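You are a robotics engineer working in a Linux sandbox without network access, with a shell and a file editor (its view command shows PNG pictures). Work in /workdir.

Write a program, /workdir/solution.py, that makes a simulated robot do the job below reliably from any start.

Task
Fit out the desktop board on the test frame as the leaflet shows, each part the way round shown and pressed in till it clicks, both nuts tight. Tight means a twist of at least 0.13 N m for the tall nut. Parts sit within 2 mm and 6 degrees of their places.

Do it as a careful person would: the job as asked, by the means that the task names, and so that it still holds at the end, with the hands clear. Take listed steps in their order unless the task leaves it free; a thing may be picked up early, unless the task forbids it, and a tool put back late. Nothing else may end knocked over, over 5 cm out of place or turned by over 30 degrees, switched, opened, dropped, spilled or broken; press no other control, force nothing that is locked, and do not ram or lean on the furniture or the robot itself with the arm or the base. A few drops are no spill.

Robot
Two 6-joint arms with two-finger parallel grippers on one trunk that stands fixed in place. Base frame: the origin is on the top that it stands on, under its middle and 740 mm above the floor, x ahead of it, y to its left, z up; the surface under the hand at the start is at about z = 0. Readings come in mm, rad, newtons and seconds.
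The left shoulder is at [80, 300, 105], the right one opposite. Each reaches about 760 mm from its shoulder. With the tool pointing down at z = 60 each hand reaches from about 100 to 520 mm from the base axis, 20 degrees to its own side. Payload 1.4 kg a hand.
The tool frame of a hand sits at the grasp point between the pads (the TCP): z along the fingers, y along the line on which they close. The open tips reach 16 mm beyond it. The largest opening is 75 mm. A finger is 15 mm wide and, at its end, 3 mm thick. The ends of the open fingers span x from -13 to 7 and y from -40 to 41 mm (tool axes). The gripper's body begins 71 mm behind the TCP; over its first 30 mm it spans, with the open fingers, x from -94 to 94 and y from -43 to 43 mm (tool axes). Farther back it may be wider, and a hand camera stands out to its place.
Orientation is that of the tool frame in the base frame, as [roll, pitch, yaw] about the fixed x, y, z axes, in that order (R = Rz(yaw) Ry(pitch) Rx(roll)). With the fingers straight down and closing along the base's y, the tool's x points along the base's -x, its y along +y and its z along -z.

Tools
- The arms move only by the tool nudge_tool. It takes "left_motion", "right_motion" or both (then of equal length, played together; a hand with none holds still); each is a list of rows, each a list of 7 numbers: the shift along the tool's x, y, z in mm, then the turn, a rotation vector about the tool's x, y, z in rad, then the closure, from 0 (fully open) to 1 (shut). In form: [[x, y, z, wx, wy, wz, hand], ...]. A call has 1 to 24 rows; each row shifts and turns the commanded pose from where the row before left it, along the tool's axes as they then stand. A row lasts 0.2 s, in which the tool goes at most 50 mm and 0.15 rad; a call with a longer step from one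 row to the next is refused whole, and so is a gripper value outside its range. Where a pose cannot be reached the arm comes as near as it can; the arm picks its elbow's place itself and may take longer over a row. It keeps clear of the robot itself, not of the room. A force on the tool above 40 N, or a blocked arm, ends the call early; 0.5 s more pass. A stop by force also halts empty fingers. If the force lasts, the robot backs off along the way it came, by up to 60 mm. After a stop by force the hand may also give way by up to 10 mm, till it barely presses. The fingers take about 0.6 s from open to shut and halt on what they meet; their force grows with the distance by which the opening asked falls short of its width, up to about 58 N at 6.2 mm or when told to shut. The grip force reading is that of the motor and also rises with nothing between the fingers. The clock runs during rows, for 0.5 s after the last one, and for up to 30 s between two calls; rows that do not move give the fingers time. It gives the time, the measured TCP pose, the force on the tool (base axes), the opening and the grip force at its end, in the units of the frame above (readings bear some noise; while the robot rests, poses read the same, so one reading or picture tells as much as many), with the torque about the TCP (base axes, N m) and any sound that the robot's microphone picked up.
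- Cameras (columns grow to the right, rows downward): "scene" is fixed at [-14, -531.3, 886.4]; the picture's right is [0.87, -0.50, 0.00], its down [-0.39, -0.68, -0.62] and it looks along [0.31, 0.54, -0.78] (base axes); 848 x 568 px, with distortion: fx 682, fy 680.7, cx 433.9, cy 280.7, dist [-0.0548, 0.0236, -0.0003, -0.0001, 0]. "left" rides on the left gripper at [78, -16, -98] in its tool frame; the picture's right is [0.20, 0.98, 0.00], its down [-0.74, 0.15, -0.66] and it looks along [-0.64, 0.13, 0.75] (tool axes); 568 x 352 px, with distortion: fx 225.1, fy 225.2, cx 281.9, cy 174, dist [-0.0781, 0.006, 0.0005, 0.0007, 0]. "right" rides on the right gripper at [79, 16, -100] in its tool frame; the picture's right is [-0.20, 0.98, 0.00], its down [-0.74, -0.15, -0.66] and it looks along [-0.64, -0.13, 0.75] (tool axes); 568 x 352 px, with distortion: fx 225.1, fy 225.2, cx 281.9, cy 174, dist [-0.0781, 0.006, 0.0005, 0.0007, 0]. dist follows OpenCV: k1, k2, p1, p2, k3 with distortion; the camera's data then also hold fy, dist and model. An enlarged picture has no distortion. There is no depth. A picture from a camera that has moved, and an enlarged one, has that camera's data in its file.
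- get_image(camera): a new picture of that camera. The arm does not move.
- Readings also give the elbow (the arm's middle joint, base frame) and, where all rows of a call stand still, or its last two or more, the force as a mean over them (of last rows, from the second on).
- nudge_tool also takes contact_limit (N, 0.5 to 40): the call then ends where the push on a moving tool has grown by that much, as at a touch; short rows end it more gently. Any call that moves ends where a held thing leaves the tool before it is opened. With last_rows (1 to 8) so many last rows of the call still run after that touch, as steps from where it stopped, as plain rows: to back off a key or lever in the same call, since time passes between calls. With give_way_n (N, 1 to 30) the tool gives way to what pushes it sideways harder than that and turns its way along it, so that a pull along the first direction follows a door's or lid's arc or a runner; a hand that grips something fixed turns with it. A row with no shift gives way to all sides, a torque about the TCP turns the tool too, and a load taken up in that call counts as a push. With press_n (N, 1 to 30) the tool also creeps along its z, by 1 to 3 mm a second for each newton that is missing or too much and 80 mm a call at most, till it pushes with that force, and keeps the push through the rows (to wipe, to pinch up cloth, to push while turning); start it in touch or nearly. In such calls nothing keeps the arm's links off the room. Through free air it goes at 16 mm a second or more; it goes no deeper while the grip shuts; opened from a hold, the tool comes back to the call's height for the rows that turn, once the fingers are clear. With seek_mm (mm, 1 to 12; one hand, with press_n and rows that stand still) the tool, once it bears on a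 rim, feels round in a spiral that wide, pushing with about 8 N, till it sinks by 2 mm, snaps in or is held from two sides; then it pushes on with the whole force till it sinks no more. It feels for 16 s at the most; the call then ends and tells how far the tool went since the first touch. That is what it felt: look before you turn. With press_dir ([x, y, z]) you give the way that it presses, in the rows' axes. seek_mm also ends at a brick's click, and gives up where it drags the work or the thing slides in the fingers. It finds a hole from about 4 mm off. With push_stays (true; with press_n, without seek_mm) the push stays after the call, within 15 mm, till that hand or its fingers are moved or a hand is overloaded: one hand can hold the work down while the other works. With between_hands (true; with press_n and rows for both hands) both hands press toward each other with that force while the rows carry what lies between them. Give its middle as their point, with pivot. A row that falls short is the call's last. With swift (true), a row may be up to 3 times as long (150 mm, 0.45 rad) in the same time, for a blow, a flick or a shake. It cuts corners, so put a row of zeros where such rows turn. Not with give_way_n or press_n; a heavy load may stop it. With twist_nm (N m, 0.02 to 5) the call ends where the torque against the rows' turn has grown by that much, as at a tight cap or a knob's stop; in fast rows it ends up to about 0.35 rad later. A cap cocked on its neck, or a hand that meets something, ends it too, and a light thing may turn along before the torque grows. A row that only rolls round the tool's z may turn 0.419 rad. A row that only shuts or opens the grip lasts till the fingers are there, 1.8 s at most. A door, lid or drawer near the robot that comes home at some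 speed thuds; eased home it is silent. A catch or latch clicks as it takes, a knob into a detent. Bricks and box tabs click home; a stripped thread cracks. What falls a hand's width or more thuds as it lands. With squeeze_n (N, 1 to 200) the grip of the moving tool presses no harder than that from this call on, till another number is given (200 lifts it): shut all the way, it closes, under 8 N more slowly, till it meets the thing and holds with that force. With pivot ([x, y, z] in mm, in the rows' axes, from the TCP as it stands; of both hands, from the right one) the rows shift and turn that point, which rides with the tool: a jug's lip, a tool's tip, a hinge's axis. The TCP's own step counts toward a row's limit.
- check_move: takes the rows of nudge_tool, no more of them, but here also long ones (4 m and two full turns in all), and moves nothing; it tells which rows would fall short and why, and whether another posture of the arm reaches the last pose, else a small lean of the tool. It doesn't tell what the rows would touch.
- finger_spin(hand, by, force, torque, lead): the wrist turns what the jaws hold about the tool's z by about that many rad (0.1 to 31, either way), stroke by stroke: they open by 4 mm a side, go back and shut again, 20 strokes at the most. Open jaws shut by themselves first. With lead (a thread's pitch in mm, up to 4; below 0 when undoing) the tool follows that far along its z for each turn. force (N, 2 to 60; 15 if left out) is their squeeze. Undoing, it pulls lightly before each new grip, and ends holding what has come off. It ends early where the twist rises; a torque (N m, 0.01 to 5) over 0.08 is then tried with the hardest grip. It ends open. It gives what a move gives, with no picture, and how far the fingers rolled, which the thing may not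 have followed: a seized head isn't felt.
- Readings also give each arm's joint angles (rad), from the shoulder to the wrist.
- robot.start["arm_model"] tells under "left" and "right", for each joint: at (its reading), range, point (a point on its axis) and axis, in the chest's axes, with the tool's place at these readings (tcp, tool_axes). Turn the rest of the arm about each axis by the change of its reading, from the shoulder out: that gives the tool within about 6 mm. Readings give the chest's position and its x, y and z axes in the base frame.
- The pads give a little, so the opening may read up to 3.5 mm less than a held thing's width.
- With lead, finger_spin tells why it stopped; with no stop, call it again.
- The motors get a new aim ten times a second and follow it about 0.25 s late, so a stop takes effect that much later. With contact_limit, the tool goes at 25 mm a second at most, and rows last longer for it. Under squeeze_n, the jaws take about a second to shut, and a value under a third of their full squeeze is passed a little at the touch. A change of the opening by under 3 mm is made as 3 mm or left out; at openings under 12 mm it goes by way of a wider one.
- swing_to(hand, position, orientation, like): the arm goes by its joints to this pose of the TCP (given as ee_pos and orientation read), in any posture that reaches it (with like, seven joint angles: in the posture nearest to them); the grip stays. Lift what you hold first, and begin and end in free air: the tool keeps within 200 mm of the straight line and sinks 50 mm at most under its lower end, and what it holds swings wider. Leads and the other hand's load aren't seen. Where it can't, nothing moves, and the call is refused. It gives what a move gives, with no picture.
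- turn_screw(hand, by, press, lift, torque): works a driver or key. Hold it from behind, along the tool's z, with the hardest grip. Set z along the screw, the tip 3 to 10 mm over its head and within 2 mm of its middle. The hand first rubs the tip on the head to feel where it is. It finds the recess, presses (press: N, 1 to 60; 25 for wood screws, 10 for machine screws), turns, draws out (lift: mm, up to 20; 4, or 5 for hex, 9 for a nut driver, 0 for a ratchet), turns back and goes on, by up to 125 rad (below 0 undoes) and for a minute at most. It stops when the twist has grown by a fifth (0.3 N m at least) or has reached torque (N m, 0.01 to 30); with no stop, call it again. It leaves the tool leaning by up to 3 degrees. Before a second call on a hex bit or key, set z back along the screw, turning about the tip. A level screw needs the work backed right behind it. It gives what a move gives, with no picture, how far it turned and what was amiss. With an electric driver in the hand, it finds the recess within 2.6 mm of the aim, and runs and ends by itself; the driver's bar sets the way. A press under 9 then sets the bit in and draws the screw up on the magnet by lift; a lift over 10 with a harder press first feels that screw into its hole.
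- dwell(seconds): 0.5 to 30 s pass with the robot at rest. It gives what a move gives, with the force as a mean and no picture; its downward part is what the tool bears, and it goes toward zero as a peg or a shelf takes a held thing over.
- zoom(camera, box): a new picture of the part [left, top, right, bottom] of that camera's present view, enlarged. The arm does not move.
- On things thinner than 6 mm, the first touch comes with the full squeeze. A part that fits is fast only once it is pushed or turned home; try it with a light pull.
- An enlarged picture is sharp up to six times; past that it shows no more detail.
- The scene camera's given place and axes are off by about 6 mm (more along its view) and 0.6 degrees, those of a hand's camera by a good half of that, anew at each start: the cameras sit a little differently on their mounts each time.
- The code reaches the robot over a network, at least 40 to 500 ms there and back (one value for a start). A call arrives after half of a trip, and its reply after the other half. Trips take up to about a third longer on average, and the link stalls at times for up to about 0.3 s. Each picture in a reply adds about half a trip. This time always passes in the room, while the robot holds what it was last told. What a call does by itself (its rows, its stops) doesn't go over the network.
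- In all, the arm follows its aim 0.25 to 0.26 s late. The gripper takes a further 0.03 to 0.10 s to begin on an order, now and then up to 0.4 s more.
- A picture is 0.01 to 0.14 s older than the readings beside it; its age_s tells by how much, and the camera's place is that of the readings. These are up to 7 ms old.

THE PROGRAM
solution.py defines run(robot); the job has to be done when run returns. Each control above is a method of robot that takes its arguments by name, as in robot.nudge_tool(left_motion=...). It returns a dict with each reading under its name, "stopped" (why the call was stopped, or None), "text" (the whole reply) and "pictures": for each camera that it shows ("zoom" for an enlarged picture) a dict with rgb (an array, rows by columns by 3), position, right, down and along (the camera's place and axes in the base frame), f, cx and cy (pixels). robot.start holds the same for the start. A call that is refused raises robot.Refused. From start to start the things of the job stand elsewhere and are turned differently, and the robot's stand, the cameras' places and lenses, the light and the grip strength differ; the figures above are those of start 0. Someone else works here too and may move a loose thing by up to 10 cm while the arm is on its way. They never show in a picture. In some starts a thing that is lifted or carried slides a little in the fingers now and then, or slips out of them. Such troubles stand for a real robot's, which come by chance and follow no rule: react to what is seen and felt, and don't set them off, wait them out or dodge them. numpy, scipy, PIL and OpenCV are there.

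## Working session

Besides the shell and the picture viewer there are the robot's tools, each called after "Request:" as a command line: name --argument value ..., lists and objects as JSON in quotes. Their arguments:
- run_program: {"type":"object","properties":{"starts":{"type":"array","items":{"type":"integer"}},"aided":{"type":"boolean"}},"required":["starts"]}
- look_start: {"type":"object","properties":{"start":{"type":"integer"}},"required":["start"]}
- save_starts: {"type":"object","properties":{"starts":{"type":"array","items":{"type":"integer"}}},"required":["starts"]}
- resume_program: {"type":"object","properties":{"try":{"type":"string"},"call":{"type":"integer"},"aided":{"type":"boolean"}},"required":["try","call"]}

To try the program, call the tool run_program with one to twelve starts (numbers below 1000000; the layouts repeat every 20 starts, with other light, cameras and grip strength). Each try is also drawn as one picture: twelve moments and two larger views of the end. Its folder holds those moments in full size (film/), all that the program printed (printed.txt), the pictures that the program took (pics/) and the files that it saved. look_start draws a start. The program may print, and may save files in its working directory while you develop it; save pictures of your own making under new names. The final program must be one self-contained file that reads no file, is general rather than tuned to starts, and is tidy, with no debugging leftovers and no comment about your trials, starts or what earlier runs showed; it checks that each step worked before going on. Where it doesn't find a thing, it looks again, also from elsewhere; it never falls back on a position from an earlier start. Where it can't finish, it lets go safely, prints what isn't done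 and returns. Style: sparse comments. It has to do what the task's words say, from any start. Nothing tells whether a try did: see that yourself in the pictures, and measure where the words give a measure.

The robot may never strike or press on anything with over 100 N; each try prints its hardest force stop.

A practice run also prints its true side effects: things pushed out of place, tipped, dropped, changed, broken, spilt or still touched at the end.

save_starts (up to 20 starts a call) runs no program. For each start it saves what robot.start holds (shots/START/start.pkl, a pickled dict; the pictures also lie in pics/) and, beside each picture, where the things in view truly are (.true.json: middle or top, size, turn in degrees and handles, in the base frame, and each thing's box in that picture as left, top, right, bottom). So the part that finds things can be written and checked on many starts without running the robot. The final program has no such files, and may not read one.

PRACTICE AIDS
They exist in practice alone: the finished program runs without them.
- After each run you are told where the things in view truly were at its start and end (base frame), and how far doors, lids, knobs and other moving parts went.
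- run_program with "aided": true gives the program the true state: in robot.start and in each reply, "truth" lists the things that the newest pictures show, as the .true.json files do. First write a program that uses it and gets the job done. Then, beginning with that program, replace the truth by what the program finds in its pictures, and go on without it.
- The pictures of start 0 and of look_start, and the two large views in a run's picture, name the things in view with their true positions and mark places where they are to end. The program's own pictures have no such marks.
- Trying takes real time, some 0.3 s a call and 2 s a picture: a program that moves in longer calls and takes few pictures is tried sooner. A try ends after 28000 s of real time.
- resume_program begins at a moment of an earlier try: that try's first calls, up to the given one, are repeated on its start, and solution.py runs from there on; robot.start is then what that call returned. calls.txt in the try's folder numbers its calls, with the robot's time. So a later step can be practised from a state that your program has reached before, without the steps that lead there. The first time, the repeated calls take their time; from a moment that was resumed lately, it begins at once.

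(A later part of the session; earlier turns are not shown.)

```bash
cd /workdir; cat src/d_vision.py src/e_find.py
```

```text
# ---------------------------------------------------------------- vision

POSE_NOISE = np.repeat([0.4, 0.002], 3)


def shading(normals):
    return 0.68 + 0.32 * normals[:, 2:]


class Camera:
    """A pinhole camera at pose C."""

    def __init__(self, C, f, size=(568, 352), c=None):
        self.C, self.f, self.size = C, f, np.array(size, float)
        self.c = self.size / 2 if c is None else np.array(c, float)

    def pixels(self, P):
        return P[..., :2] / np.maximum(P[..., 2:], 1.0) * self.f + self.c

    def project(self, P):
        return self.pixels(app(inv(self.C), P))

    def inside(self, uv, margin=0.0):
        return np.all((uv >= margin) & (uv <= self.size - 1 - margin), -1)

    def cast(self, uv, scene):
        """For each pixel the depth, the index in the scene, the colour and the normal of what it shows."""
        rays = np.c_[(uv - self.c) / self.f, np.ones(len(uv))]
        depth, which = np.full(len(uv), 1e5), np.full(len(uv), -1)
        colour, normal = np.full((len(uv), 3), np.nan), np.zeros((len(uv), 3))
        if not len(uv):
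            return depth, which, colour, normal
        first, last = uv.min(0), uv.max(0)
        for k, (shape, T) in enumerate(scene):
            M = inv(self.C) @ T
            P = app(M, shape.V)
            corners = self.pixels(P)
            low, high = np.minimum.reduceat(corners, shape.starts), np.maximum.reduceat(corners, shape.starts)
            shown = np.all((low <= last) & (high >= first), 1) & (np.maximum.reduceat(P[:, 2], shape.starts) > 1)
            N = shape.N @ M[:3, :3].T
            D = shape.D + N @ M[:3, 3]
            for s in np.flatnonzero(shown):
                f0, f1 = shape.spans[s][2:]
                i = np.flatnonzero((uv[:, 0] >= low[s, 0]) & (uv[:, 0] <= high[s, 0])
                                   & (uv[:, 1] >= low[s, 1]) & (uv[:, 1] <= high[s, 1]))
                if not len(i):
                    continue
                slope = rays[i] @ N[f0:f1].T
                t = D[f0:f1] / np.where(slope == 0, 1e-12, slope)
                entry = np.where(slope < 0, t, -1e9)
                face, near = entry.argmax(1), entry.max(1)
                hit = (near <= np.where(slope >= 0, t, 1e9).min(1)) & (near > 0) & (near < depth[i] + 1e-4)
                i, face = i[hit], face[hit] + f0
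                depth[i], which[i], colour[i] = near[hit], k, shape.colours[face]
                normal[i] = shape.N[face] @ T[:3, :3].T
        return depth, which, colour * shading(normal), normal


class View(Camera):
    """An undistorted picture. Views of one stand share the error of their pose, whose spread is doubt."""

    def __init__(self, picture, C, gain=1.0):
        rgb = np.ascontiguousarray(picture["rgb"])
        super().__init__(C, float(picture["f"]), rgb.shape[1::-1], (picture["cx"], picture["cy"]))
        if picture.get("dist") is not None:
            K = np.array([[self.f, 0, self.c[0]], [0, self.f, self.c[1]], [0, 0, 1]])
            rgb = cv2.undistort(rgb, K, np.array(picture["dist"], float))
        self.rgb = cv2.GaussianBlur(rgb.astype(np.float32) * np.float32(gain / 255), (0, 0), 0.7)
        self.stand, self.doubt, self.rough = object(), np.diag(POSE_NOISE * 1.5), C
        self.own, self.others = [], []

    def hidden_by(self):
        return [(shape, self.C @ T) for shape, T in self.own] + self.others

    def read(self, uv):
        uv = np.asarray(uv, np.float32)
        flat = uv.reshape(-1, 2)
        padded = np.resize(flat, (len(flat) // 512 + 1, 512, 2))
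        out = cv2.remap(self.rgb, padded, None, cv2.INTER_LINEAR, borderMode=cv2.BORDER_REPLICATE)
        return out.reshape(-1, 3)[:len(flat)].reshape(*uv.shape[:-1], 3)


class Edges:
    """Points on the visible edges of the first thing in a scene, and the picture's edges near them."""

    def __init__(self, view, scene, spacing=5.0, most=900):
        shape, T = scene[0]
        self.view, M = view, inv(view.C) @ T
        front = (shape.N @ inv(M)[:3, 3] > shape.D)[shape.faces].sum(1)
        P = app(M, shape.V)
        e = np.flatnonzero((front > 0) & ~(shape.smooth & (front == 2)) & (P[shape.E, 2].min(1) > 20))
        ends = view.pixels(P)[shape.E[e]]
        run = ends[:, 1] - ends[:, 0]
        length = np.linalg.norm(run, axis=1)
        count = np.minimum(length / spacing + np.arange(len(e)) * 0.618 % 1, 600).astype(int)
        k = np.repeat(np.arange(len(e)), count)
        t = (np.arange(len(k)) - np.repeat(np.cumsum(count) - count, count) + 0.5) / count[k]
        ab = shape.E[e[k]]
        X = shape.V[ab[:, 0]] * (1 - t[:, None]) + shape.V[ab[:, 1]] * t[:, None]
        Q = app(M, X)
        uv, n = view.pixels(Q), run[k][:, ::-1] * [1, -1] / length[k, None]
        i = np.flatnonzero(view.inside(uv, 4))
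        if len(i) > 2 * most:
            i = i[np.linspace(0, len(i) - 1, 2 * most).astype(int)]
        m = len(i)
        depth, which, colour, normal = view.cast(np.vstack([uv[i], uv[i] + 1.2 * n[i], uv[i] - 1.2 * n[i]]), scene)
        z, a, b = Q[i, 2], slice(m, 2 * m), slice(2 * m, 3 * m)
        contrast = colour[a] - colour[b]
        strength = np.nan_to_num(np.linalg.norm(contrast, axis=1), nan=0.25)
        crease = np.sum(normal[a] * normal[b], 1) < 0.85
        jump = abs(depth[a] - depth[b]) > 2.5
        covered = ((which[a] > 0) & (depth[a] < z - 2)) | ((which[b] > 0) & (depth[b] < z - 2))
        keep = (depth[:m] > z - 0.15) & ~covered & ((which[a] == 0) | (which[b] == 0))
        keep &= (strength > 0.03) | crease | jump
        i = i[keep]
        self.X, self.uv, self.n, self.ends, self.t = X[i], uv[i], n[i], ab[i], t[i]
        self.contrast = np.nan_to_num(contrast[keep]) * (not shape.shiny)
        self.weight = np.clip(0.25 + 2.5 * strength[keep], 0, 1)
        self.scale = view.f / max(float(np.median(z)) if m else 1e3, 1.0)

    def rate(self, g, i=slice(None)):
        """How well colour gradients g (points by candidates by 3) pass for these edges, from 0 to 1."""
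        size = np.linalg.norm(g, axis=-1) + 1e-6
        want = np.linalg.norm(self.contrast[i], axis=1)[:, None] + 1e-6
        agree = np.einsum("ikc,ic->ik", g, self.contrast[i]) / size / want
        sure = np.clip((want - 0.1) / 0.3, 0, 0.9)
        return size / (size + 0.03 + 0.08 * want) * (1 - sure + sure * np.clip(agree, 0, 1))

    def search(self, reach):
        reach = int(np.clip(np.ceil(reach), 3, 80))
        s = np.arange(-reach - 2, reach + 3.0)
        line, along = self.uv[:, None] + s[:, None] * self.n[:, None], self.n[:, None, ::-1] * [1.3, -1.3]
        profile = (self.view.read(line - along) + self.view.read(line) + self.view.read(line + along)) / 3
        g = profile[:, 2:] - profile[:, :-2]
        size = np.linalg.norm(g, axis=2)
        a, b, c = size[:, :-2], size[:, 1:-1], size[:, 2:]
        score = np.where((b > a) & (b >= c) & (b > 0.018) & self.view.inside(line[:, 2:-2], 1),
                         self.rate(g[:, 1:-1]), 0)
        offset = s[2:-2] + np.clip(0.5 * (a - c) / np.minimum(a - 2 * b + c, -1e-9), -0.5, 0.5)
        best = np.argsort(-score * np.exp(-0.5 * (offset / reach) ** 2), 1)[:, :4]
        self.score = np.take_along_axis(score, best, 1)
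        self.aims = np.sum(self.uv * self.n, 1)[:, None] + np.take_along_axis(offset, best, 1)
        return self

    def pull(self, M, blur):
        """Weighted misfits in pixels at the camera-from-thing pose M, and their slopes for a small step of M."""
        Q = app(M, self.X)
        miss = np.sum(self.view.pixels(Q) * self.n, 1)[:, None] - self.aims
        like = self.score ** 2 * np.exp(-0.5 * (miss / blur) ** 2)
        total = like.sum(1)
        g = np.c_[self.n, -np.sum(self.n * Q[:, :2], 1) / Q[:, 2]] * (self.view.f / Q[:, 2:]) @ M[:3, :3]
        return (np.sum(like * miss, 1) / (total + 1e-12), self.weight * total / (total + 0.04),
                np.c_[g, np.cross(self.X, g)])

    def match(self, M, blur=1.3):
        """The weight of the points that lie on an edge of the picture, and that of all."""
        miss = np.sum(self.view.pixels(app(M, self.X)) * self.n, 1)[:, None] - self.aims
        hit = np.max(np.minimum(self.score / 0.55, 1) * np.exp(-0.5 * (miss / blur) ** 2), 1, initial=0)
        return np.array([hit @ self.weight, self.weight.sum()])

    def slide(self, reach):
        """The shift in the picture, of up to reach pixels, that puts most points on edges."""
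        if len(self.X) < 10:
            return np.zeros(2)
        i = np.linspace(0, len(self.X) - 1, min(len(self.X), 260)).astype(int)
        stride = max(1.0, reach / 16)
        grid = np.arange(-reach, reach + 0.1, stride)
        moves = np.stack(np.meshgrid(grid, grid), -1).reshape(-1, 2)
        at, n = self.uv[i, None] + moves, self.n[i, None] * max(1.0, 0.7 * stride)
        fit = self.rate(self.view.read(at + n) - self.view.read(at - n), i) * self.view.inside(at)
        total = self.weight[i] @ fit ** 2
        return moves[np.argmax(total * (1 - 0.06 * np.sum(moves ** 2, 1) / reach ** 2))]


def solve(edges, relative, x, blurs):
    """Gauss-Newton: the values x, of unit spread, for which relative(x) lays the edges on the pictures."""
    for blur in blurs:
        now = relative(x)
        moved = np.array([relative(x + 1e-4 * d) for d in np.eye(len(x))])
        H, b = np.eye(len(x)), x.copy()
        for k, (e, M) in enumerate(zip(edges, now)):
            if len(e.X):
                D = inv(M) @ moved[:, k]
                px = max(blur * e.scale, 0.9)
                miss, weight, J = e.pull(M, px)
                J = J @ np.c_[D[:, :3, 3], D[:, 2, 1], D[:, 0, 2], D[:, 1, 0]].T / 1e-4
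                weight = weight / (1.2 + 0.6 * px) ** 2
                H, b = H + J.T @ (J * weight[:, None]), b + J.T @ (miss * weight)
        x = x - np.linalg.solve(H, b)
    return x, np.linalg.inv(H)


def stages(start, end=0.25):
    """Blurs in mm, from coarse to fine."""
    return np.geomspace(max(start, end), end, 2 + int(np.log(max(start / end, 1)) / np.log(1.9)))


def share(matches):
    hit, total = np.sum([np.zeros(2), *matches], 0)
    return hit / (total + 3)


def fit_camera(view, doubt, blur, scene):
    """Moves a view so that the fixtures lie on its picture. Gives the share of edges met, and the covariance."""
    start, x = view.C, np.zeros(6)
    for b in stages(blur, 0.3):
        edges = Edges(view, [(FIXTURES, HERE)] + scene + view.hidden_by())
        x, covariance = solve([edges.search(2.5 * b * edges.scale)], lambda x: [inv(start @ step(doubt @ x))], x,
                              [b, b, 0.8 * b, 0.6 * b])
        view.C = start @ step(doubt @ x)
    return share([edges.match(inv(view.C))]), doubt @ covariance @ doubt.T


def greenness(rgb):
    return np.log((rgb[..., 1] + 0.02) / (np.maximum(rgb[..., 0], rgb[..., 2]) + 0.02))


def plane(low, high, cell, z):
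    x, y = np.meshgrid(*(np.arange(a, b, cell) for a, b in zip(low, high)), indexing="ij")
    return np.stack([x, y, np.broadcast_to(z, x.shape)], -1)


def find_mat(view):
    """Where the green mat with the test frame on it seems to lie, as a level pose."""
    cell, span = 4.0, np.array([200, 300])
    P = plane(-span - 220, span + 220, cell, MAT_Z)
    uv = view.project(P)
    seen = np.clip((greenness(view.read(uv)) - 0.07) / 0.04, -1, 1) * view.inside(uv)
    best = []
    for yaw in np.radians(np.arange(-18, 19, 2)):
        x, y = np.moveaxis(plane(-span, span, cell, 0) @ rz(yaw), -1, 0)[:2]
        green = (ground(x, y) == MAT_Z) & ((abs(x) > 104) | (abs(y) > 124))
        score = cv2.matchTemplate(seen.astype(np.float32), np.where(green, 1, -0.5).astype(np.float32), cv2.TM_CCORR)
        i = np.unravel_index(score.argmax(), score.shape)
        best.append((score[i], yaw, *(np.array(i) * cell - 220)))
    _, yaw, x, y = max(best)
    return pose(rz(yaw), (x, y, 0))


# ---------------------------------------------------------------- finding parts

def alike(rgb, colour):
    """How well pixels pass for a colour, from 0 to 1."""
    d = np.log(rgb + 0.08) - np.log(np.asarray(colour, np.float32) + 0.08)
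    light = (d[..., 0] + d[..., 1] + d[..., 2]) / 3
    tint = d[..., 0] ** 2 + d[..., 1] ** 2 + d[..., 2] ** 2 - 3 * light ** 2
    vivid = np.ptp(colour, axis=-1)
    return 1 / (1 + light ** 2 / 0.2 + tint / (0.02 + 0.35 * vivid ** 2)) ** 1.5


def spread_of(T, move, lift, lean, turn):
    """The spread of a pose, along and about level and upright axes."""
    return np.kron(np.eye(2), T[:3, :3].T) * [move, move, lift, lean, lean, turn]


class Fit:
    """A shape's pose T, fitted to views together with their own poses.

    With anchor, the views are also laid on the fixtures. A held shape moves with the camera of the stand rider.
    Blur makes small things seem bigger or smaller, so each stand may misjudge the shape's distance.
    """

    def __init__(self, shape, T, spread, views, scene, blur, anchor=False, rider=None, finest=0.25):
        self.shape, self.views, self.scene = shape, views, scene
        stands = {view.stand: view for view in views}
        centre = shift(shape.centre)
        rays = np.array([app(inv(view.rough) @ T, shape.centre) for view in views]) * 0.5 / shape.radius
        depths = [6 + 6 * len(stands) + list(stands).index(view.stand) for view in views]

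        def poses(x):
            moves = {stand: view.rough @ step(view.doubt @ x[6 * k + 6:6 * k + 12]) @ inv(view.rough)
                     for k, (stand, view) in enumerate(stands.items())}
            part = moves.get(rider, HERE) @ T @ centre @ step(spread @ x[:6]) @ inv(centre)
            return part, [moves[view.stand] @ view.rough for view in views]

        def relative(x):
            part, cameras = poses(x)
            back = inv(np.array(cameras))
            return np.concatenate([pose(UP, rays * x[depths, None]) @ back @ part, back][:1 + anchor])

        def settle(x):
            self.T, self.cameras = poses(x)
            for view, C in zip(views, self.cameras):
                view.C = C

        x = np.zeros(6 + 7 * len(stands))
        for b in stages(blur, finest):
            settle(x)
            edges = [Edges(view, self.stack(view), 4, 400) for view in views]
            if anchor:
                edges += [Edges(view, self.stack(view, 1), 6, 400) for view in views]
            x, covariance = solve([e.search(2.5 * b * e.scale) for e in edges], relative, x, [b, b, 0.8 * b, 0.6 * b])
        settle(x)
        matches = [e.match(M) for e, M in zip(edges, relative(x))]
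        self.edges, self.anchored = share(matches[:len(views)]), share(matches[len(views):])
        self.spread = spread @ np.linalg.cholesky(covariance[:6, :6])
        self.colours = self.colour_share()
        self.quality = self.edges * self.colours ** 0.5

    def stack(self, view, first=0):
        things = [(self.shape, self.T), (FIXTURES, HERE)]
        return [things[first], things[1 - first]] + self.scene + view.hidden_by()

    def colour_share(self):
        """How much better the shape's colours explain the pictures than what is behind it, patch by patch."""
        scores, tints = [], []
        for view in self.views:
            corners = np.clip(view.project(app(self.T, self.shape.V)), 0, view.size - 1)
            uv = np.stack(np.meshgrid(*np.linspace(corners.min(0), corners.max(0), 44).T), -1).reshape(-1, 2)
            _, which, colour, normal = view.cast(uv, self.stack(view))
            shown = (which == 0) & view.inside(uv, 2)
            rgb, behind = view.read(uv[shown]), view.cast(uv[shown], self.stack(view)[1:])[2]
            own, other = alike(rgb, colour[shown]), np.nan_to_num(alike(rgb, behind))
            scores.append(1.3 * own / (own + 0.3 + other * (1 - alike(behind, colour[shown]) ** 2).clip(0, 1)))
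            tints.append(np.round((colour / shading(normal))[shown] @ [100, 1e4, 1e6]))
        _, patch, sizes = np.unique(np.concatenate(tints), return_inverse=True, return_counts=True)
        weights = (np.minimum(sizes / 8, 1) * sizes ** -0.6)[patch]
        return float(np.nan_to_num(np.concatenate(scores), nan=0.5) @ weights / (weights.sum() + 1e-9))


class Relief:
    """Maps of edges and colours at a stack of heights over the bench, from views taken from above."""
    CELL, LAYER, BINS = 2.0, 3.0, 6
    PALETTE = np.array([GREEN, ORANGE, WHITE, STEEL, BLACK, RED, YELLOW, GOLD, BLUE], np.float32)

    def __init__(self, views, low, high):
        self.P = plane(low, high, self.CELL, 0).astype(np.float32)
        self.P[..., 2] = cv2.GaussianBlur(ground(self.P[..., 0], self.P[..., 1]), (0, 0), 6)
        self.views, self.layers = views, {}
        self.sources = [self.source(view) for view in views]

    @staticmethod
    def source(view):
        """The picture, smoothed to the maps' grain, and how much each pixel counts."""
        uv = np.stack(np.meshgrid(*(np.arange(0, n, 8.0) for n in view.size)), -1)
        rays = np.insert((uv - view.c) / view.f, 2, 1, -1) @ view.C[:3, :3].T
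        steep = np.clip(-rays[..., 2] / np.linalg.norm(rays, axis=-1), 0, 1)
        clear = (view.cast(uv.reshape(-1, 2), view.hidden_by())[1] < 0).reshape(steep.shape)
        clear = cv2.erode(clear.astype(np.uint8), np.ones((3, 3)), borderValue=0)
        weight = cv2.resize((clear * steep ** 6).astype(np.float32), view.rgb.shape[1::-1])
        return np.dstack([cv2.GaussianBlur(view.rgb, (0, 0), 0.5 * view.f / (view.C[2, 3] - MAT_Z)), weight])

    def layer(self, k):
        if k not in self.layers:
            total = np.zeros((self.BINS + len(self.PALETTE), *self.P.shape[:2]), np.float32)
            weights = np.full(self.P.shape[:2], 0.02, np.float32)
            for view, source in zip(self.views, self.sources):
                uv = view.project(self.P + k * self.LAYER * EZ).astype(np.float32)
                flat = cv2.remap(source, uv, None, cv2.INTER_LINEAR)
                j, i, m, n = cv2.boundingRect(np.uint8(flat[..., 3] > 0.02))
                if min(m, n) > 3:
                    window = np.s_[..., i:i + n, j:j + m]
                    rgb, weight = flat[i:i + n, j:j + m, :3], flat[window[1:] + (3,)]
                    total[window] += weight * np.array(self.edge_maps(rgb) + self.colour_maps(rgb))
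                    weights[window] += weight
            self.layers[k] = np.uint8(255 * total / weights)
        return self.layers[k]

    def colour_maps(self, rgb):
        other = 0.3 + alike(rgb, PINK) + 0.5 * alike(rgb, MAT)
        return [1.3 * own / (own + other) for own in (alike(rgb, colour) for colour in self.PALETTE)]

    def edge_maps(self, rgb):
        sharp = np.log(rgb + 0.15)
        sharp -= 0.8 * cv2.GaussianBlur(sharp, (0, 0), 2)
        gx, gy = (cv2.Sobel(sharp, -1, 1 - k, k, scale=0.25) for k in (1, 0))
        xx, xy, yy = (np.einsum("ijc,ijc->ij", a, b) for a, b in ((gx, gx), (gx, gy), (gy, gy)))
        total = xx + yy + 1e-9
        strength = total / (total + 0.04)
        return [strength * ((xx * c * c + 2 * xy * c * s + yy * s * s) / total) ** 3
                for c, s in rz(np.arange(self.BINS) * PI / self.BINS)[:, :2, 0].astype(np.float32)]

    def pattern(self, shape, T):
        """What a lying shape shows from above: edge points with their directions, and points with their colours."""
        size, P, tints = 4 * shape.radius + 60, [], []
        uv = plane((0, 0), (size, size), 2 + shape.radius / 6, 0)[..., :2].reshape(-1, 2)
        for lean in rx(0.45), rx(-0.45), ry(0.45), ry(-0.45), UP:
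            camera = Camera(pose(lean) @ pose(DOWN, (0, 0, 2000)), 4000, (size, size))
            depth, which, colour, normal = camera.cast(uv, [(shape, T)])
            P.append(app(camera.C, np.insert((uv - camera.c) / camera.f, 2, 1, 1) * depth[:, None])[which == 0])
            tints.append(np.linalg.norm((colour / shading(normal))[which == 0, None] - self.PALETTE, axis=-1).argmin(1))
        P, tints, edges = np.vstack(P), np.concatenate(tints), Edges(camera, [(shape, T)], 3 + shape.radius / 6)
        patches = [np.flatnonzero(tints == k) for k in np.unique(tints)]
        i = np.concatenate([i[np.linspace(0, len(i) - 1, int(1.3 * len(i) ** 0.4)).astype(int)] for i in patches])
        j = np.searchsorted(np.cumsum(edges.weight), np.linspace(0, 0.999, 70) * edges.weight.sum())
        X, n = app(T, edges.X[j]), edges.n[j] @ camera.C[:3, :2].T
        around = np.vstack([X + 5 * n, X - 5 * n])
        around = around[cKDTree(P[:, :2]).query(around[:, :2])[0] > 4][::2]
        nearest = tints[cKDTree(P).query(around)[1]]
        return X, np.arctan2(n[:, 1], n[:, 0]), P[i], tints[i] + self.BINS, around, nearest + self.BINS

    def mean(self, P, channels):
        """The mean of the maps at points P, for each place of their origin."""
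        total = np.zeros(self.P.shape[:2], np.uint16)
        rows, columns = total.shape
        for (i, j, k), channel in zip(np.rint(P / [self.CELL, self.CELL, self.LAYER]).astype(int), channels):
            if abs(i) < rows and abs(j) < columns:
                total[max(-i, 0):rows - max(i, 0), max(-j, 0):columns - max(j, 0)] += self.layer(
                    max(k, 0))[channel, max(i, 0):rows - max(-i, 0), max(j, 0):columns - max(-j, 0)]
        return total / np.float32(255 * len(P))

    def free(self, scene):
        """Where no thing of a scene lies."""
        taken = np.zeros(self.P.shape[:2], np.uint8)
        for shape, T in scene:
            V = np.int32(np.rint((app(T, shape.V) - self.P[0, 0])[:, 1::-1] / self.CELL))
            for v0, v1, *_ in shape.spans:
                cv2.fillConvexPoly(taken, cv2.convexHull(V[v0:v1]), 1)
        return taken == 0

    def guesses(self, part, allowed, count, before=None):
        """The likeliest poses of a part whose middle lies where allowed, and that an earlier relief did not show."""
        found, shape = [], part.shape
        for rest in part.rests + part.tumbles * bool(before):
            T = pose(rest, -rest @ shape.centre)
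            T[2, 3] -= app(T, shape.V)[:, 2].min()
            X, directions, P, tints, around, nearest = self.pattern(shape, T)
            span = 2 * PI / (part.turns if abs(rest[2, 2]) > 0.99 else 1)
            n = int(span * np.max(np.linalg.norm(X[:, :2], axis=1)) / 4.5) + 1
            for yaw in np.arange(n) * span / n:
                bins = np.rint((directions + yaw) * self.BINS / PI).astype(int) % self.BINS
                now, *then = (r.mean(X @ rz(-yaw), bins)
                              * (r.mean(P @ rz(-yaw), tints) - 0.6 * r.mean(around @ rz(-yaw), nearest)).clip(0)
                              for r in (self, before) if r)
                score = (now - sum(then)) * allowed
                for _ in range(3):
                    _, best, _, (j, i) = cv2.minMaxLoc(score)
                    found.append((best, pose(rz(yaw), self.P[i, j]) @ T))
                    cv2.circle(score, (j, i), 8, 0, -1)
        kept = []
        for best, T in sorted(found, key=lambda f: -f[0]):
            near = [gap(T @ shift(shape.centre), K @ shift(shape.centre)) for _, K in kept]
            near = [turn for distance, turn in near if distance < 12]
            if len(kept) < count and len(near) < 4 and min(near, default=PI) > 0.6:
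                kept.append((best, T))
        return [T for _, T in kept]


def best_views(views, shape, T, scene, count):
    """The views that show a thing best."""
    P, rated = app(T, shape.cloud(shape.radius / 2)), []
    for view in views:
        Q = app(inv(view.C), P)
        uv = view.pixels(Q)
        shown = np.mean(view.inside(uv, 4) & (view.cast(uv, scene + view.hidden_by())[0] > Q[:, 2] - 4))
        if shown > 0.15:
            rated.append((shown * view.f * (view.C[2, 3] - T[2, 3]) / norm(Q.mean(0)) ** 2, view))
    return [view for _, view in sorted(rated, key=lambda r: -r[0])[:count]]


def try_pose(shape, T, views, scene, blur=2.5, finest=0.7):
    """A fit from a rough pose, marked down where it floats or sinks into something."""
    fit = Fit(shape, T, spread_of(T, blur + 1, blur + 1, 0.25, 0.2), views, scene, blur, finest=finest)
    room = clearance(app(fit.T, shape.cloud(4)), scene + [(FIXTURES, HERE)], 20)
    grounded = np.interp(room, [-9, -5, 4, 10], [0.4, 1, 1, 0.5])
    fit.quality, fit.trust = grounded * fit.quality, grounded * fit.edges * min(1, 2 * fit.colours)
    return fit


def search(part, relief, before, scene, allowed):
    """Fits of a part in its holders and at its likeliest other places, the best first."""
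    allowed = allowed * relief.free(scene[1:]) * np.where(relief.free([(HOLDERS, HERE)]), 1, 0.7).astype(np.float32)
    guesses = [pose(rz(turn), holder) for holder in part.holders for turn in (0, PI)[:1 + part.turns % 2]]
    guesses = [T for T in guesses if clearance(app(T, part.shape.centre)[None], scene[1:], 1) > 0]
    for earlier in (None, before) if before else (None,):
        guesses += relief.guesses(part, allowed, 12 if part.shape.radius < 30 else 6, earlier)
    fits = [try_pose(part.shape, T, views, scene) for T in guesses
            if (views := best_views(relief.views, part.shape, T, scene, 3))]
    return sorted(fits, key=lambda fit: -fit.quality)
```

```bash
cd /workdir; cat src/f_arm.py src/g_rig.py
```

```text
# ---------------------------------------------------------------- arms

JOINT_LOW = np.array([-2.58, -1.535, 0.035, -1.535, 0.035, -2.059])
JOINT_HIGH = np.array([3.019, 2.059, 3.054, 1.535, 3.106, 2.059])
UPPER, FORE, BEND, WRIST, TCP = 264.0, np.hypot(60, 245), np.arctan2(60, 245), 74.0, np.array([44, 0, 166.35])
OPEN = 75.0
# Spreads of the arm's errors: joint offsets, base pose, camera mount, and the sag of four joints.
ERROR_SPREAD = np.r_[[0.025] * 5, 0.04, 20, 20, 4, 0.008, 0.012, 0.05, [0.5] * 3, [0.004] * 3, 8e-4, 12e-4, 4e-3, 5e-3]
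SAG = np.array([10e-4, 18e-4, 7e-3, 12e-3])


def chain(side, q):
    """Shoulder, elbow, the two wrist joints and the tool's pose, in the base frame."""
    R = rz(side * q[..., 0])
    shoulder = np.array([60, -300 * side, 105]) + 20 * R[..., 0]
    elbow = shoulder + UPPER * (R @ ry(q[..., 1]))[..., 2]
    wrist = elbow + FORE * (R @ ry(q[..., 1] + q[..., 2] - BEND))[..., 2]
    R = R @ ry(q[..., 1] + q[..., 2] + q[..., 3])
    flange = wrist + WRIST * R[..., 2]
    R = R @ rx(side * (q[..., 4] - PI / 2)) @ rz(side * q[..., 5])
    return shoulder, elbow, wrist, flange, pose(R, flange + R @ TCP)


def inverse(side, T):
    """The joint angles for tool poses in the base frame; NaN where they are too far."""
    R = T[..., :3, :3]
    w = T[..., :3, 3] - R @ TCP - [60, -300 * side, 105]
    yaw = np.arctan2(w[..., 1], w[..., 0])
    R = rz(-yaw) @ R
    pitch = np.arctan2(R[..., 0, 2], R[..., 2, 2]) % (2 * PI)
    R = ry(-pitch) @ R
    r, z = np.hypot(w[..., 0], w[..., 1]) - 20 - WRIST * np.sin(pitch), w[..., 2] - WRIST * np.cos(pitch)
    k = (r * r + z * z - UPPER ** 2 - FORE ** 2) / (2 * UPPER * FORE)
    bend = np.arccos(np.where(abs(k) < 1, k, np.nan))
    lift = np.arctan2(r, z) - np.arctan2(FORE * np.sin(bend), UPPER + FORE * np.cos(bend))
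    return np.stack([side * yaw, lift, bend + BEND, pitch - lift - bend - BEND,
                     PI / 2 + side * np.arctan2(-R[..., 1, 2], R[..., 2, 2]),
                     side * np.arctan2(-R[..., 0, 1], R[..., 0, 0])], -1)


def gravity(q):
    """The weight's rough torque on joints two to five, in N m."""
    pitch, lean = q[..., 1] + q[..., 2] + q[..., 3], q[..., 4] - PI / 2
    wrist = (0.9 + 0.64 * np.cos(lean)) * np.sin(pitch)
    elbow = wrist + 4.8 * np.sin(q[..., 1] + q[..., 2] - BEND)
    return np.stack([elbow + 7.9 * np.sin(q[..., 1]), elbow, wrist, 0.64 * np.sin(lean) * np.cos(pitch)], -1)


def link_balls(side, q):
    """Centres of balls that cover the links from the shoulder to the wrist, in the base frame."""
    shoulder, elbow, wrist, flange, _ = chain(side, q)
    knee = elbow + rz(side * q[..., 0]) @ ry(q[..., 1] + q[..., 2]) @ [-60, 0, 30]
    motor = rz(side * q[..., 0]) @ ry(q[..., 1] + q[..., 2] + q[..., 3]) @ [-62, 0, 0]
    return np.stack([*np.linspace(shoulder, elbow, 7), *np.linspace(knee, wrist, 7), (wrist + flange + motor) / 2,
                     flange, flange + motor], -2)


def leeway(q):
    """How far the joints are from their ends, and the arm from being stretched or from folding over its shoulder."""
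    room, pitch = np.minimum(q - JOINT_LOW, JOINT_HIGH - q), np.cumsum(q[..., 1:4], -1) - [0, BEND, 0]
    room[..., 0] = np.minimum(room[..., 0], np.sin(pitch) @ [UPPER, FORE, WRIST] / 150)
    room[..., 2] = np.minimum(room[..., 2], (q[..., 2] - BEND - 0.3) / 2)
    room[..., 4] -= 0.25
    return room


def camera_pose(picture):
    u, _, v = np.linalg.svd(np.column_stack([picture["right"], picture["down"], picture["along"]]))
    return pose(u @ v, picture["position"])


class Arm:
    """One arm: its readings, what its camera has taught about their errors, and a fix for the place it is at."""
    fix = HERE

    def __init__(self, name, start):
        self.name, self.side = name, 1 if name == "right" else -1
        self.take(start)
        self.lens = start["pictures"][name]
        self.mount = self.stated_mount = inv(self.reading) @ camera_pose(self.lens)
        self.rough_base = shift(-330, 0, TABLE_Z)
        self.errors, self.sightings, self.shunned = np.zeros(len(ERROR_SPREAD)), [], []
        self.gain = np.ones(3, np.float32)
        self.closure = 0.0
        self.load = self.other = None

    def take(self, reply):
        self.reading = pose(Rotation.from_euler("xyz", reply[self.name + "_orientation"]).as_matrix(),
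                            reply[self.name + "_ee_pos"])
        fine, coarse = inverse(self.side, self.reading), np.delete(np.array(reply[self.name + "_joint angles"], float), 2)
        self.q = fine if np.all(abs(fine - coarse) < 0.1) else coarse
        self.opening = max(float(reply[self.name + "_opening"]), 0.0)
        self.force = np.array(reply.get(self.name + "_mean force", reply[self.name + "_force"]), float)

    def droop(self, q):
        return self.errors[:6] + np.insert((SAG + self.errors[18:]) * gravity(q), [0, 4], 0, -1)

    @property
    def base(self):
        return self.fix @ self.rough_base @ step(self.errors[6:12])

    @property
    def eye(self):
        """The camera in the tool frame."""
        return self.mount @ step(self.errors[12:18])

    @property
    def tool(self):
        return self.tool_at(self.q)

    def tool_at(self, q):
        return self.base @ chain(self.side, q + self.droop(q))[-1]

    def joints(self, T):
        """The readings at which the tool truly stands at T."""
        q = inverse(self.side, inv(self.base) @ T)
        return q - self.droop(q - self.droop(q))

    def balls(self, q):
        return app(self.base, link_balls(self.side, q + self.droop(q)))

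    def strain(self, q, margin=0.04):
        """How awkward postures are, or how like those that gave trouble; infinite where they are out of range."""
        room = leeway(q)
        cost = np.sum(np.maximum(0, 1 - room / 0.3) ** 2 + 4 * np.maximum(0, 1 - room / 0.15) ** 2, -1)
        cost += sum(1.5 * np.exp(-np.sum((q - other) ** 2, -1) / 0.4) for other in self.shunned)
        return np.where(np.all(room > margin, -1), cost, np.inf)

    def learn(self, C, covariance):
        """Refits the errors with one more measured camera pose."""
        self.sightings.append((self.q, C, np.linalg.inv(np.linalg.cholesky(covariance + np.diag(POSE_NOISE ** 2)))))
        Q, seen, white = map(np.array, zip(*self.sightings))

        def misfit(x):
            self.errors = x * ERROR_SPREAD
            D = inv(seen) @ self.tool_at(Q) @ self.eye
            miss = np.c_[D[:, :3, 3], Rotation.from_matrix(D[:, :3, :3]).as_rotvec()]
            miss = (white @ miss[..., None])[..., 0]
            return np.r_[(miss / (1 + np.sum(miss ** 2, 1, keepdims=True) / 20) ** 0.25).ravel(), x]

        return misfit(least_squares(misfit, self.errors / ERROR_SPREAD, max_nfev=30).x)

    def doubt(self):
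        """The covariance of the camera's present pose, in its own axes."""
        best, Q = self.errors, np.array([self.q] + [s[0] for s in self.sightings])
        back, slopes = inv(self.tool_at(Q) @ self.eye), []
        for change in np.diag(ERROR_SPREAD):
            self.errors = best + 1e-3 * change
            D = back @ self.tool_at(Q) @ self.eye
            slopes.append(np.c_[D[:, :3, 3], D[:, 2, 1], D[:, 0, 2], D[:, 1, 0]] / 1e-3)
        self.errors, J = best, np.stack(slopes, -1)
        H = np.eye(len(best)) + sum((s[2] @ j).T @ (s[2] @ j) for s, j in zip(self.sightings, J[1:]))
        return J[0] @ np.linalg.solve(H, J[0].T) + np.diag(POSE_NOISE ** 2)


class Posture:
    """The room that an arm takes at readings q; a load is a shape and its pose in the tool frame.

    The robot keeps clear of itself by its readings, so the arm is also followed as it is read.
    """
    LINK = 42.0
    RADII = LINK + np.repeat([0, 30, 0], [6, 4, 7])

    def __init__(self, arm, q, opening, load=None):
        self.tool, self.balls = arm.tool_at(q), arm.balls(q)
        self.shapes, cloud = [(hand_model(arm.side, round(opening)), self.tool)], hand_cloud(arm.side, opening)
        if load:
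            self.shapes.append((load[0], self.tool @ load[1]))
            cloud = np.vstack([cloud, app(load[1], load[0].cloud(4))])
        self.cloud = app(self.tool, cloud)
        self.true = self.cloud[::3], self.balls
        self.as_read = app(chain(arm.side, q)[-1], cloud[::3]), link_balls(arm.side, q)

    def from_itself(self, reach):
        cloud, balls = self.as_read
        return min(cdist(cloud, balls[:12]).min() - self.LINK - 7, STAND.distance(cloud, reach))

    def from_scene(self, scene, reach):
        return min(clearance(self.cloud, scene, reach), clearance(self.balls[8:], scene, reach + self.LINK) - self.LINK)

    def room(self, scene, reach):
        return min(self.from_itself(reach), self.from_scene(scene, reach))

    def links_apart(self, other):
        return min(min(np.min(cdist(balls, others) - self.RADII - self.RADII[:, None]),
                       np.min(cdist(cloud, others) - self.RADII), np.min(cdist(points, balls) - self.RADII))
                   for (cloud, balls), (points, others) in ((self.true, other.true), (self.as_read, other.as_read))) - 10

    def apart(self, other, reach):
        return min(self.links_apart(other), clearance(self.cloud, other.shapes, reach))


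# ---------------------------------------------------------------- moving and looking

SAFE_Z, MARGIN = 50.0, 10.0
PARKED = np.array([-0.45, 0.05, 1.25, 1.45, PI / 2, 0])


class Trouble(Exception):
    """A step did not work."""


def straight(A, B, stride, turn=0.12):
    n = int(np.max(gap(A, B) / np.array([stride, turn]))) + 1
    return [blend(A, B, (k + 1) / n) for k in range(n)]


def outlooks():
    """Ways from a target to the camera, and camera turns that show it clear of the fingers, ahead or to a side."""
    k = np.arange(150)
    height, around = 1 - 0.85 * k / len(k), 2.4 * k
    ways = np.c_[np.sqrt(1 - height ** 2) * np.cos(around), np.sqrt(1 - height ** 2) * np.sin(around), height]
    local = np.array([rz(roll) @ swing((aside, -0.42, 1), EZ) for aside in (0, -0.6, 0.6)
                      for roll in np.arange(14) * PI / 7])
    return np.repeat(ways, len(local), 0), np.concatenate([swing(EZ, -way) @ local for way in ways])


WAYS, OUTLOOKS = outlooks()


class Rig:
    """The robot's controls, with collision-checked moves."""

    def __init__(self, robot):
        self.robot, self.things, self.chance = robot, [], np.random.default_rng(0)
        self.left, self.right = self.arms = Arm("left", robot.start), Arm("right", robot.start)
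        self.left.other, self.right.other = self.right, self.left
        self.current = None

    def call(self, control, **arguments):
        try:
            reply = getattr(self.robot, control)(**arguments)
        except self.robot.Refused as refusal:
            raise Trouble(f"{control} was refused: {refusal}") from refusal
        if "left_ee_pos" in reply:
            for arm in self.arms:
                arm.take(reply)
        for sound in re.findall("snap|click|pop", str(reply.get("heard"))):
            if self.current:
                self.current.clicks = 0 if sound == "pop" else self.current.clicks + 1
        for arm in self.arms:
            gone = arm.name + "_motion" in arguments and "left the tool" in str(reply.get("stopped"))
            if arm.load and arm.closure == 1 and (gone or arm.opening < arm.load.grip.empty):
                part = self.release(arm)
                part.lost = not part.planted
                raise Trouble(f"the {part.name} has slipped out of the fingers")
        for distance, turn in re.findall(r"short by ([\d.]+) mm and ([\d.]+) rad", reply.get("text", "")):
            if float(distance) > 1.5 or float(turn) > 0.015:
                raise Trouble("an arm cannot go on")
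        return reply

    @staticmethod
    def release(arm):
        part = arm.load
        part.T, part.holder, arm.load = part.T if part.planted else part.now, None, None
        return part

    def loose(self, *but):
        return [(t.shape, t.T) for t in self.things if t.T is not None and not (t.holder or t.lost or t in but)]

    def scene(self, *but):
        return [(FIXTURES, HERE), (TABLE, HERE), (BACKDROP, HERE), (STAND, self.left.base)] + self.loose(*but)

    @staticmethod
    def posture(arm, q=None):
        return Posture(arm, arm.q if q is None else q, arm.opening, arm.load and (arm.load.shape, arm.load.in_hand))

    def play(self, arm, path, **options):
        """Moves through joint readings, one row each."""
        poses = [arm.reading]
        for T in chain(arm.side, np.array(path))[-1]:
            poses += straight(poses[-1], T, 49, 0.148)
        rows = [[*map(float, twist(inv(A) @ B)), arm.closure] for A, B in zip(poses, poses[1:])]
        for i in range(0, len(rows), 24):
            reply = self.call("nudge_tool", **{arm.name + "_motion": rows[i:i + 24]}, **options)
            if reply["stopped"]:
                if options:
                    break
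                raise Trouble(f"the {arm.name} arm was {reply['stopped']}")
        return reply

    def follow(self, arm, poses, **options):
        path = arm.joints(np.array(poses))
        if not np.all((path > JOINT_LOW) & (path < JOINT_HIGH)):
            raise Trouble(f"the {arm.name} arm cannot go straight there")
        return self.play(arm, path, **options)

    def line(self, arm, T, stride=25.0, **options):
        return self.follow(arm, straight(arm.tool, T, stride), **options)

    def descend(self, arm, T):
        """Comes down on T from above, so that the joints' friction leaves the same lag each time."""
        top = shift(0, 0, 8) @ T
        return self.follow(arm, [*straight(arm.tool, top, 6), top, *straight(top, T, 1.5)])

    def press(self, arm, force, rows, **options):
        """Creeps straight down till the hand pushes with a force; the push stays."""
        lower = chain(arm.side, arm.joints(shift(0, 0, -5) @ arm.tool))[-1]
        return self.call("nudge_tool", **{arm.name + "_motion": [[0, 0, 0, 0, 0, 0, arm.closure]] * rows}, press_n=force,
                         press_dir=unit(app(inv(arm.reading), lower[:3, 3])).tolist(), **options)

    def jaws(self, arm, opening, **options):
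        arm.closure = float(np.clip(1 - opening / OPEN, 0, 1))
        return self.call("nudge_tool", **{arm.name + "_motion": [[0, 0, 0, 0, 0, 0, arm.closure]]}, **options)

    @staticmethod
    def divide(arm, corners, stride, turn):
        """Joint readings along a way through corners, in steps of at most stride mm and turn rad."""
        fine = np.vstack([np.linspace(a, b, 40) for a, b in zip(corners, corners[1:])])
        T = chain(arm.side, fine)[-1]
        D = inv(T[:-1]) @ T[1:]
        steps = np.maximum(np.linalg.norm(D[:, :3, 3], axis=1) / stride,
                           Rotation.from_matrix(D[:, :3, :3]).magnitude() / turn)
        along = np.r_[0, np.cumsum(steps)]
        marks = np.linspace(0, along[-1], int(along[-1]) + 2)
        return np.array([np.interp(marks, along, q) for q in fine.T]).T

    def passable(self, arm, goal):
        """A test of postures on a way to the readings goal: the farther from its ends, the more room they need."""
        scene, other, ends = self.scene(), self.posture(arm.other), np.array([arm.q, goal])
        shunned = np.reshape(arm.shunned, (-1, 6))
        berths = np.minimum(0.7 * cdist(ends, shunned).min(0), 0.25)

        def survey(q):
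            posture = self.posture(arm, q)
            return posture.tool, np.array([min(posture.room(scene, MARGIN), posture.apart(other, MARGIN)),
                                           posture.cloud[:, 2].min(), leeway(q).min()])

        def test(q):
            if leeway(q).min() < -0.1 or np.any(np.linalg.norm(shunned - q, axis=1) < berths):
                return False
            tool, rooms = survey(q)
            needs = [at_end - [2, 6, 0.02] + np.max(gap(tool, T) / np.array([10, 0.08])) * np.array([0.6, 3.5, 0.01])
                     for T, at_end in surveys]
            return np.all(rooms >= np.min([*needs, [MARGIN, SAFE_Z, 0.04]], 0))

        surveys = [survey(q) for q in ends]
        return test

    def route(self, arm, goal):
        """Corners of a free way to the readings goal, or None. Two trees of ways grow from its ends till they meet."""
        test, trees, middle = self.passable(arm, goal), ([[arm.q]], [[goal]]), (arm.q + goal) / 2

        def free(a, b):
            path = self.divide(arm, [a, b], 10, 0.08)
            return all(test(path[k]) for k in sorted(range(1, len(path) - 1), key=lambda k: -(k & -k)))

        def vias():
            for by in 40, 80, 140:
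                yield from (arm.joints(shift(0, 0, by) @ arm.tool_at(q)) for q in (middle, goal, arm.q))
                yield from (arm.joints(arm.tool_at(q) @ shift(0, 0, -by)) for q in (goal, arm.q))
            for k in range(500):
                node = trees[k % 2][self.chance.integers(len(trees[k % 2]))][-1]
                centre = node + self.chance.uniform(0, 1) ** 2 * ((middle, PARKED, middle)[k % 3] - node)
                yield centre + self.chance.normal(0, self.chance.uniform(0.05, 0.45), 6)

        def link(tree, via):
            ways = sorted(tree[1:], key=lambda way: norm(way[-1] - via))[:2]
            way = next((way for way in [tree[0], *ways] if free(way[-1], via)), None)
            if way:
                tree.append(way + [via])
            return way

        if free(arm.q, goal):
            return [arm.q, goal]
        for via in vias():
            if np.all(np.isfinite(via)) and test(via):
                there, back = (link(tree, via) for tree in trees)
                if there and back:
                    corners = there + [via] + back[::-1]
                    for k in range(len(corners) - 2, 0, -1):
                        if free(corners[k - 1], corners[k + 1]):
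                            del corners[k]
                    return corners
        return None

    def travel(self, arm, goal, corners=None):
        """Takes an arm to the readings goal; if it is held up, it backs off and shuns that place."""
        if not np.all(np.isfinite(goal)):
            raise Trouble(f"the {arm.name} arm cannot reach there")
        corners = corners or self.route(arm, goal)
        if not corners:
            arm.shunned.append(goal)
            raise Trouble(f"no free way for the {arm.name} arm")
        path, arm.fix = self.divide(arm, corners, 45, 0.14), HERE
        try:
            self.play(arm, path[1:])
        except Trouble:
            arm.shunned += [arm.q, goal]
            if reached := np.linalg.norm(path - arm.q, axis=1).argmin():
                self.play(arm, path[reached - 1::-1][:3])
            raise

    def park(self, arm):
        """Takes an arm out of the other one's way."""
        if np.max(abs(PARKED - arm.q)[:3]) > 0.15:
            self.travel(arm, PARKED)

    def visit(self, arm, points, distances, cost, but=(), later=None):
        """Takes the camera to the best viewpoint with a free way, also clear of the other arm's later readings."""
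        others = [self.posture(arm.other, q) for q in (later, None)]
        for _ in range(4):
            goal = self.viewpoint(arm, points, distances, cost, but, others)
            if corners := self.route(arm, goal):
                return self.travel(arm, goal, corners)
            arm.shunned += [goal] * 2
        raise Trouble(f"the {arm.name} camera finds no way to look")

    def viewpoint(self, arm, points, distances, cost, but, others):
        """Readings from which the camera sees the points, by least cost(directions to the camera, readings)."""
        centre = (points.min(0) + points.max(0)) / 2
        C = np.concatenate([pose(OUTLOOKS, centre + d * WAYS) for d in distances])
        q, ways = arm.joints(C @ inv(arm.eye)), np.tile(WAYS, (len(distances), 1))
        total = arm.strain(q) + cost(ways, q) + 0.15 * np.max(abs(q - arm.q), 1) + 2 * np.sum(ways * C[:, :3, 2], 1)
        total += np.repeat(0.25 * np.arange(len(distances)), len(OUTLOOKS))
        scene, other, best = self.scene(), others[0], (np.inf, None)
        cover, unseen = self.loose(*but) + [(FIXTURES, HERE)] + other.shapes[:1], {}
        order = np.argsort(np.nan_to_num(total, nan=np.inf, posinf=np.inf))[:min(np.isfinite(total).sum(), 4000)]
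        for k in order[self.roughly_free(arm, q[order], other)][:700]:
            if total[k] >= best[0]:
                break
            place = tuple(C[k, :3, 3])
            if place not in unseen:
                unseen[place] = 3 * self.hidden(C[k], points, cover, other.balls)
            if total[k] + unseen[place] < best[0]:
                posture = self.posture(arm, q[k])
                if (posture.cloud[:, 2].min() > 25 and posture.room(scene, 18) >= 18
                        and all(posture.apart(other, 18) >= 18 for other in others)):
                    best = total[k] + unseen[place], k
        if best[1] is None:
            raise Trouble(f"the {arm.name} camera finds no place to look from")
        return q[best[1]]

    @staticmethod
    def roughly_free(arm, q, other):
        """A quick test of many postures against the bench and the other arm."""
        tools, cloud = arm.tool_at(q), hand_cloud(arm.side, arm.opening)
        corners = cloud[np.unique(np.argmax(cloud @ Rotation.random(60, 0).apply(EZ).T, 0))]
        corners = corners @ np.swapaxes(tools[:, :3, :3], 1, 2) + tools[:, None, :3, 3]
        free, hand, links = corners[..., 2].min(1) > 25, cKDTree(other.cloud), cKDTree(other.balls)
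        for P, size in (corners, 0), (arm.balls(q)[:, 6:], Posture.LINK + 5):
            for tree, least in (hand, size + 23), (links, size + Posture.LINK + 23):
                free &= tree.query(P, distance_upper_bound=least)[0].min(1) >= least
        return free

    @staticmethod
    def hidden(C, points, cover, balls=((0, 0, -1e4),)):
        """The share of the points that a camera at C cannot see."""
        camera, P = Camera(C, 225.0), app(inv(C), points)
        behind = camera.cast(camera.pixels(P), cover)[0] < P[:, 2] - 2
        B = app(inv(C), balls)
        t = np.clip(P @ B.T / np.sum(P * P, 1, keepdims=True), 0, 1)
        return np.mean(behind | (np.linalg.norm(t[..., None] * P[:, None] - B, axis=-1).min(1) < Posture.LINK))

    def snap(self, arm, box=None, stand=None):
        """A picture from the arm's camera, of the box if given."""
        if box is None:
            picture = self.call("get_image", camera=arm.name)["pictures"][arm.name]
        else:
            picture = self.call("zoom", camera=arm.name, box=[int(round(b)) for b in box])["pictures"]["zoom"]
        view = View(picture, arm.tool @ arm.eye, arm.gain)
        view.arm, view.stand = arm, stand or view.stand
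        view.own = [(hand_model(arm.side, round(2 * arm.opening) / 2, True), inv(arm.eye))]
        view.others = [(hand_model(arm.other.side, round(arm.other.opening)), arm.other.tool)]
        return view

    def shoot(self, arm, points, spare=8.0, stand=None):
        """A picture enlarged on the points, with spare mm around them."""
        lens, P = arm.lens, app(inv(arm.tool @ arm.eye), points)
        P[:, 2] = np.maximum(P[:, 2], 0.6 * np.hypot(P[:, 0], P[:, 1]))
        K = np.array([[lens["f"], 0, lens["cx"]], [0, lens["f"], lens["cy"]], [0, 0, 1]])
        size = np.array(lens["rgb"].shape[1::-1], float)
        uv = cv2.projectPoints(P, np.zeros(3), np.zeros(3), K, np.array(lens["dist"], float))[0][:, 0]
        pad = spare * lens["f"] / P[:, 2].mean()
        low, high = np.clip(uv.min(0) - pad, 0, size), np.clip(uv.max(0) + pad, 0, size)
        half = size / 2 * np.clip(np.max((high - low) / size), 1 / 6, 0.95)
        centre = np.clip((low + high) / 2, half, size - half)
        return self.snap(arm, [*(centre - half), *(centre + half)], stand)
```

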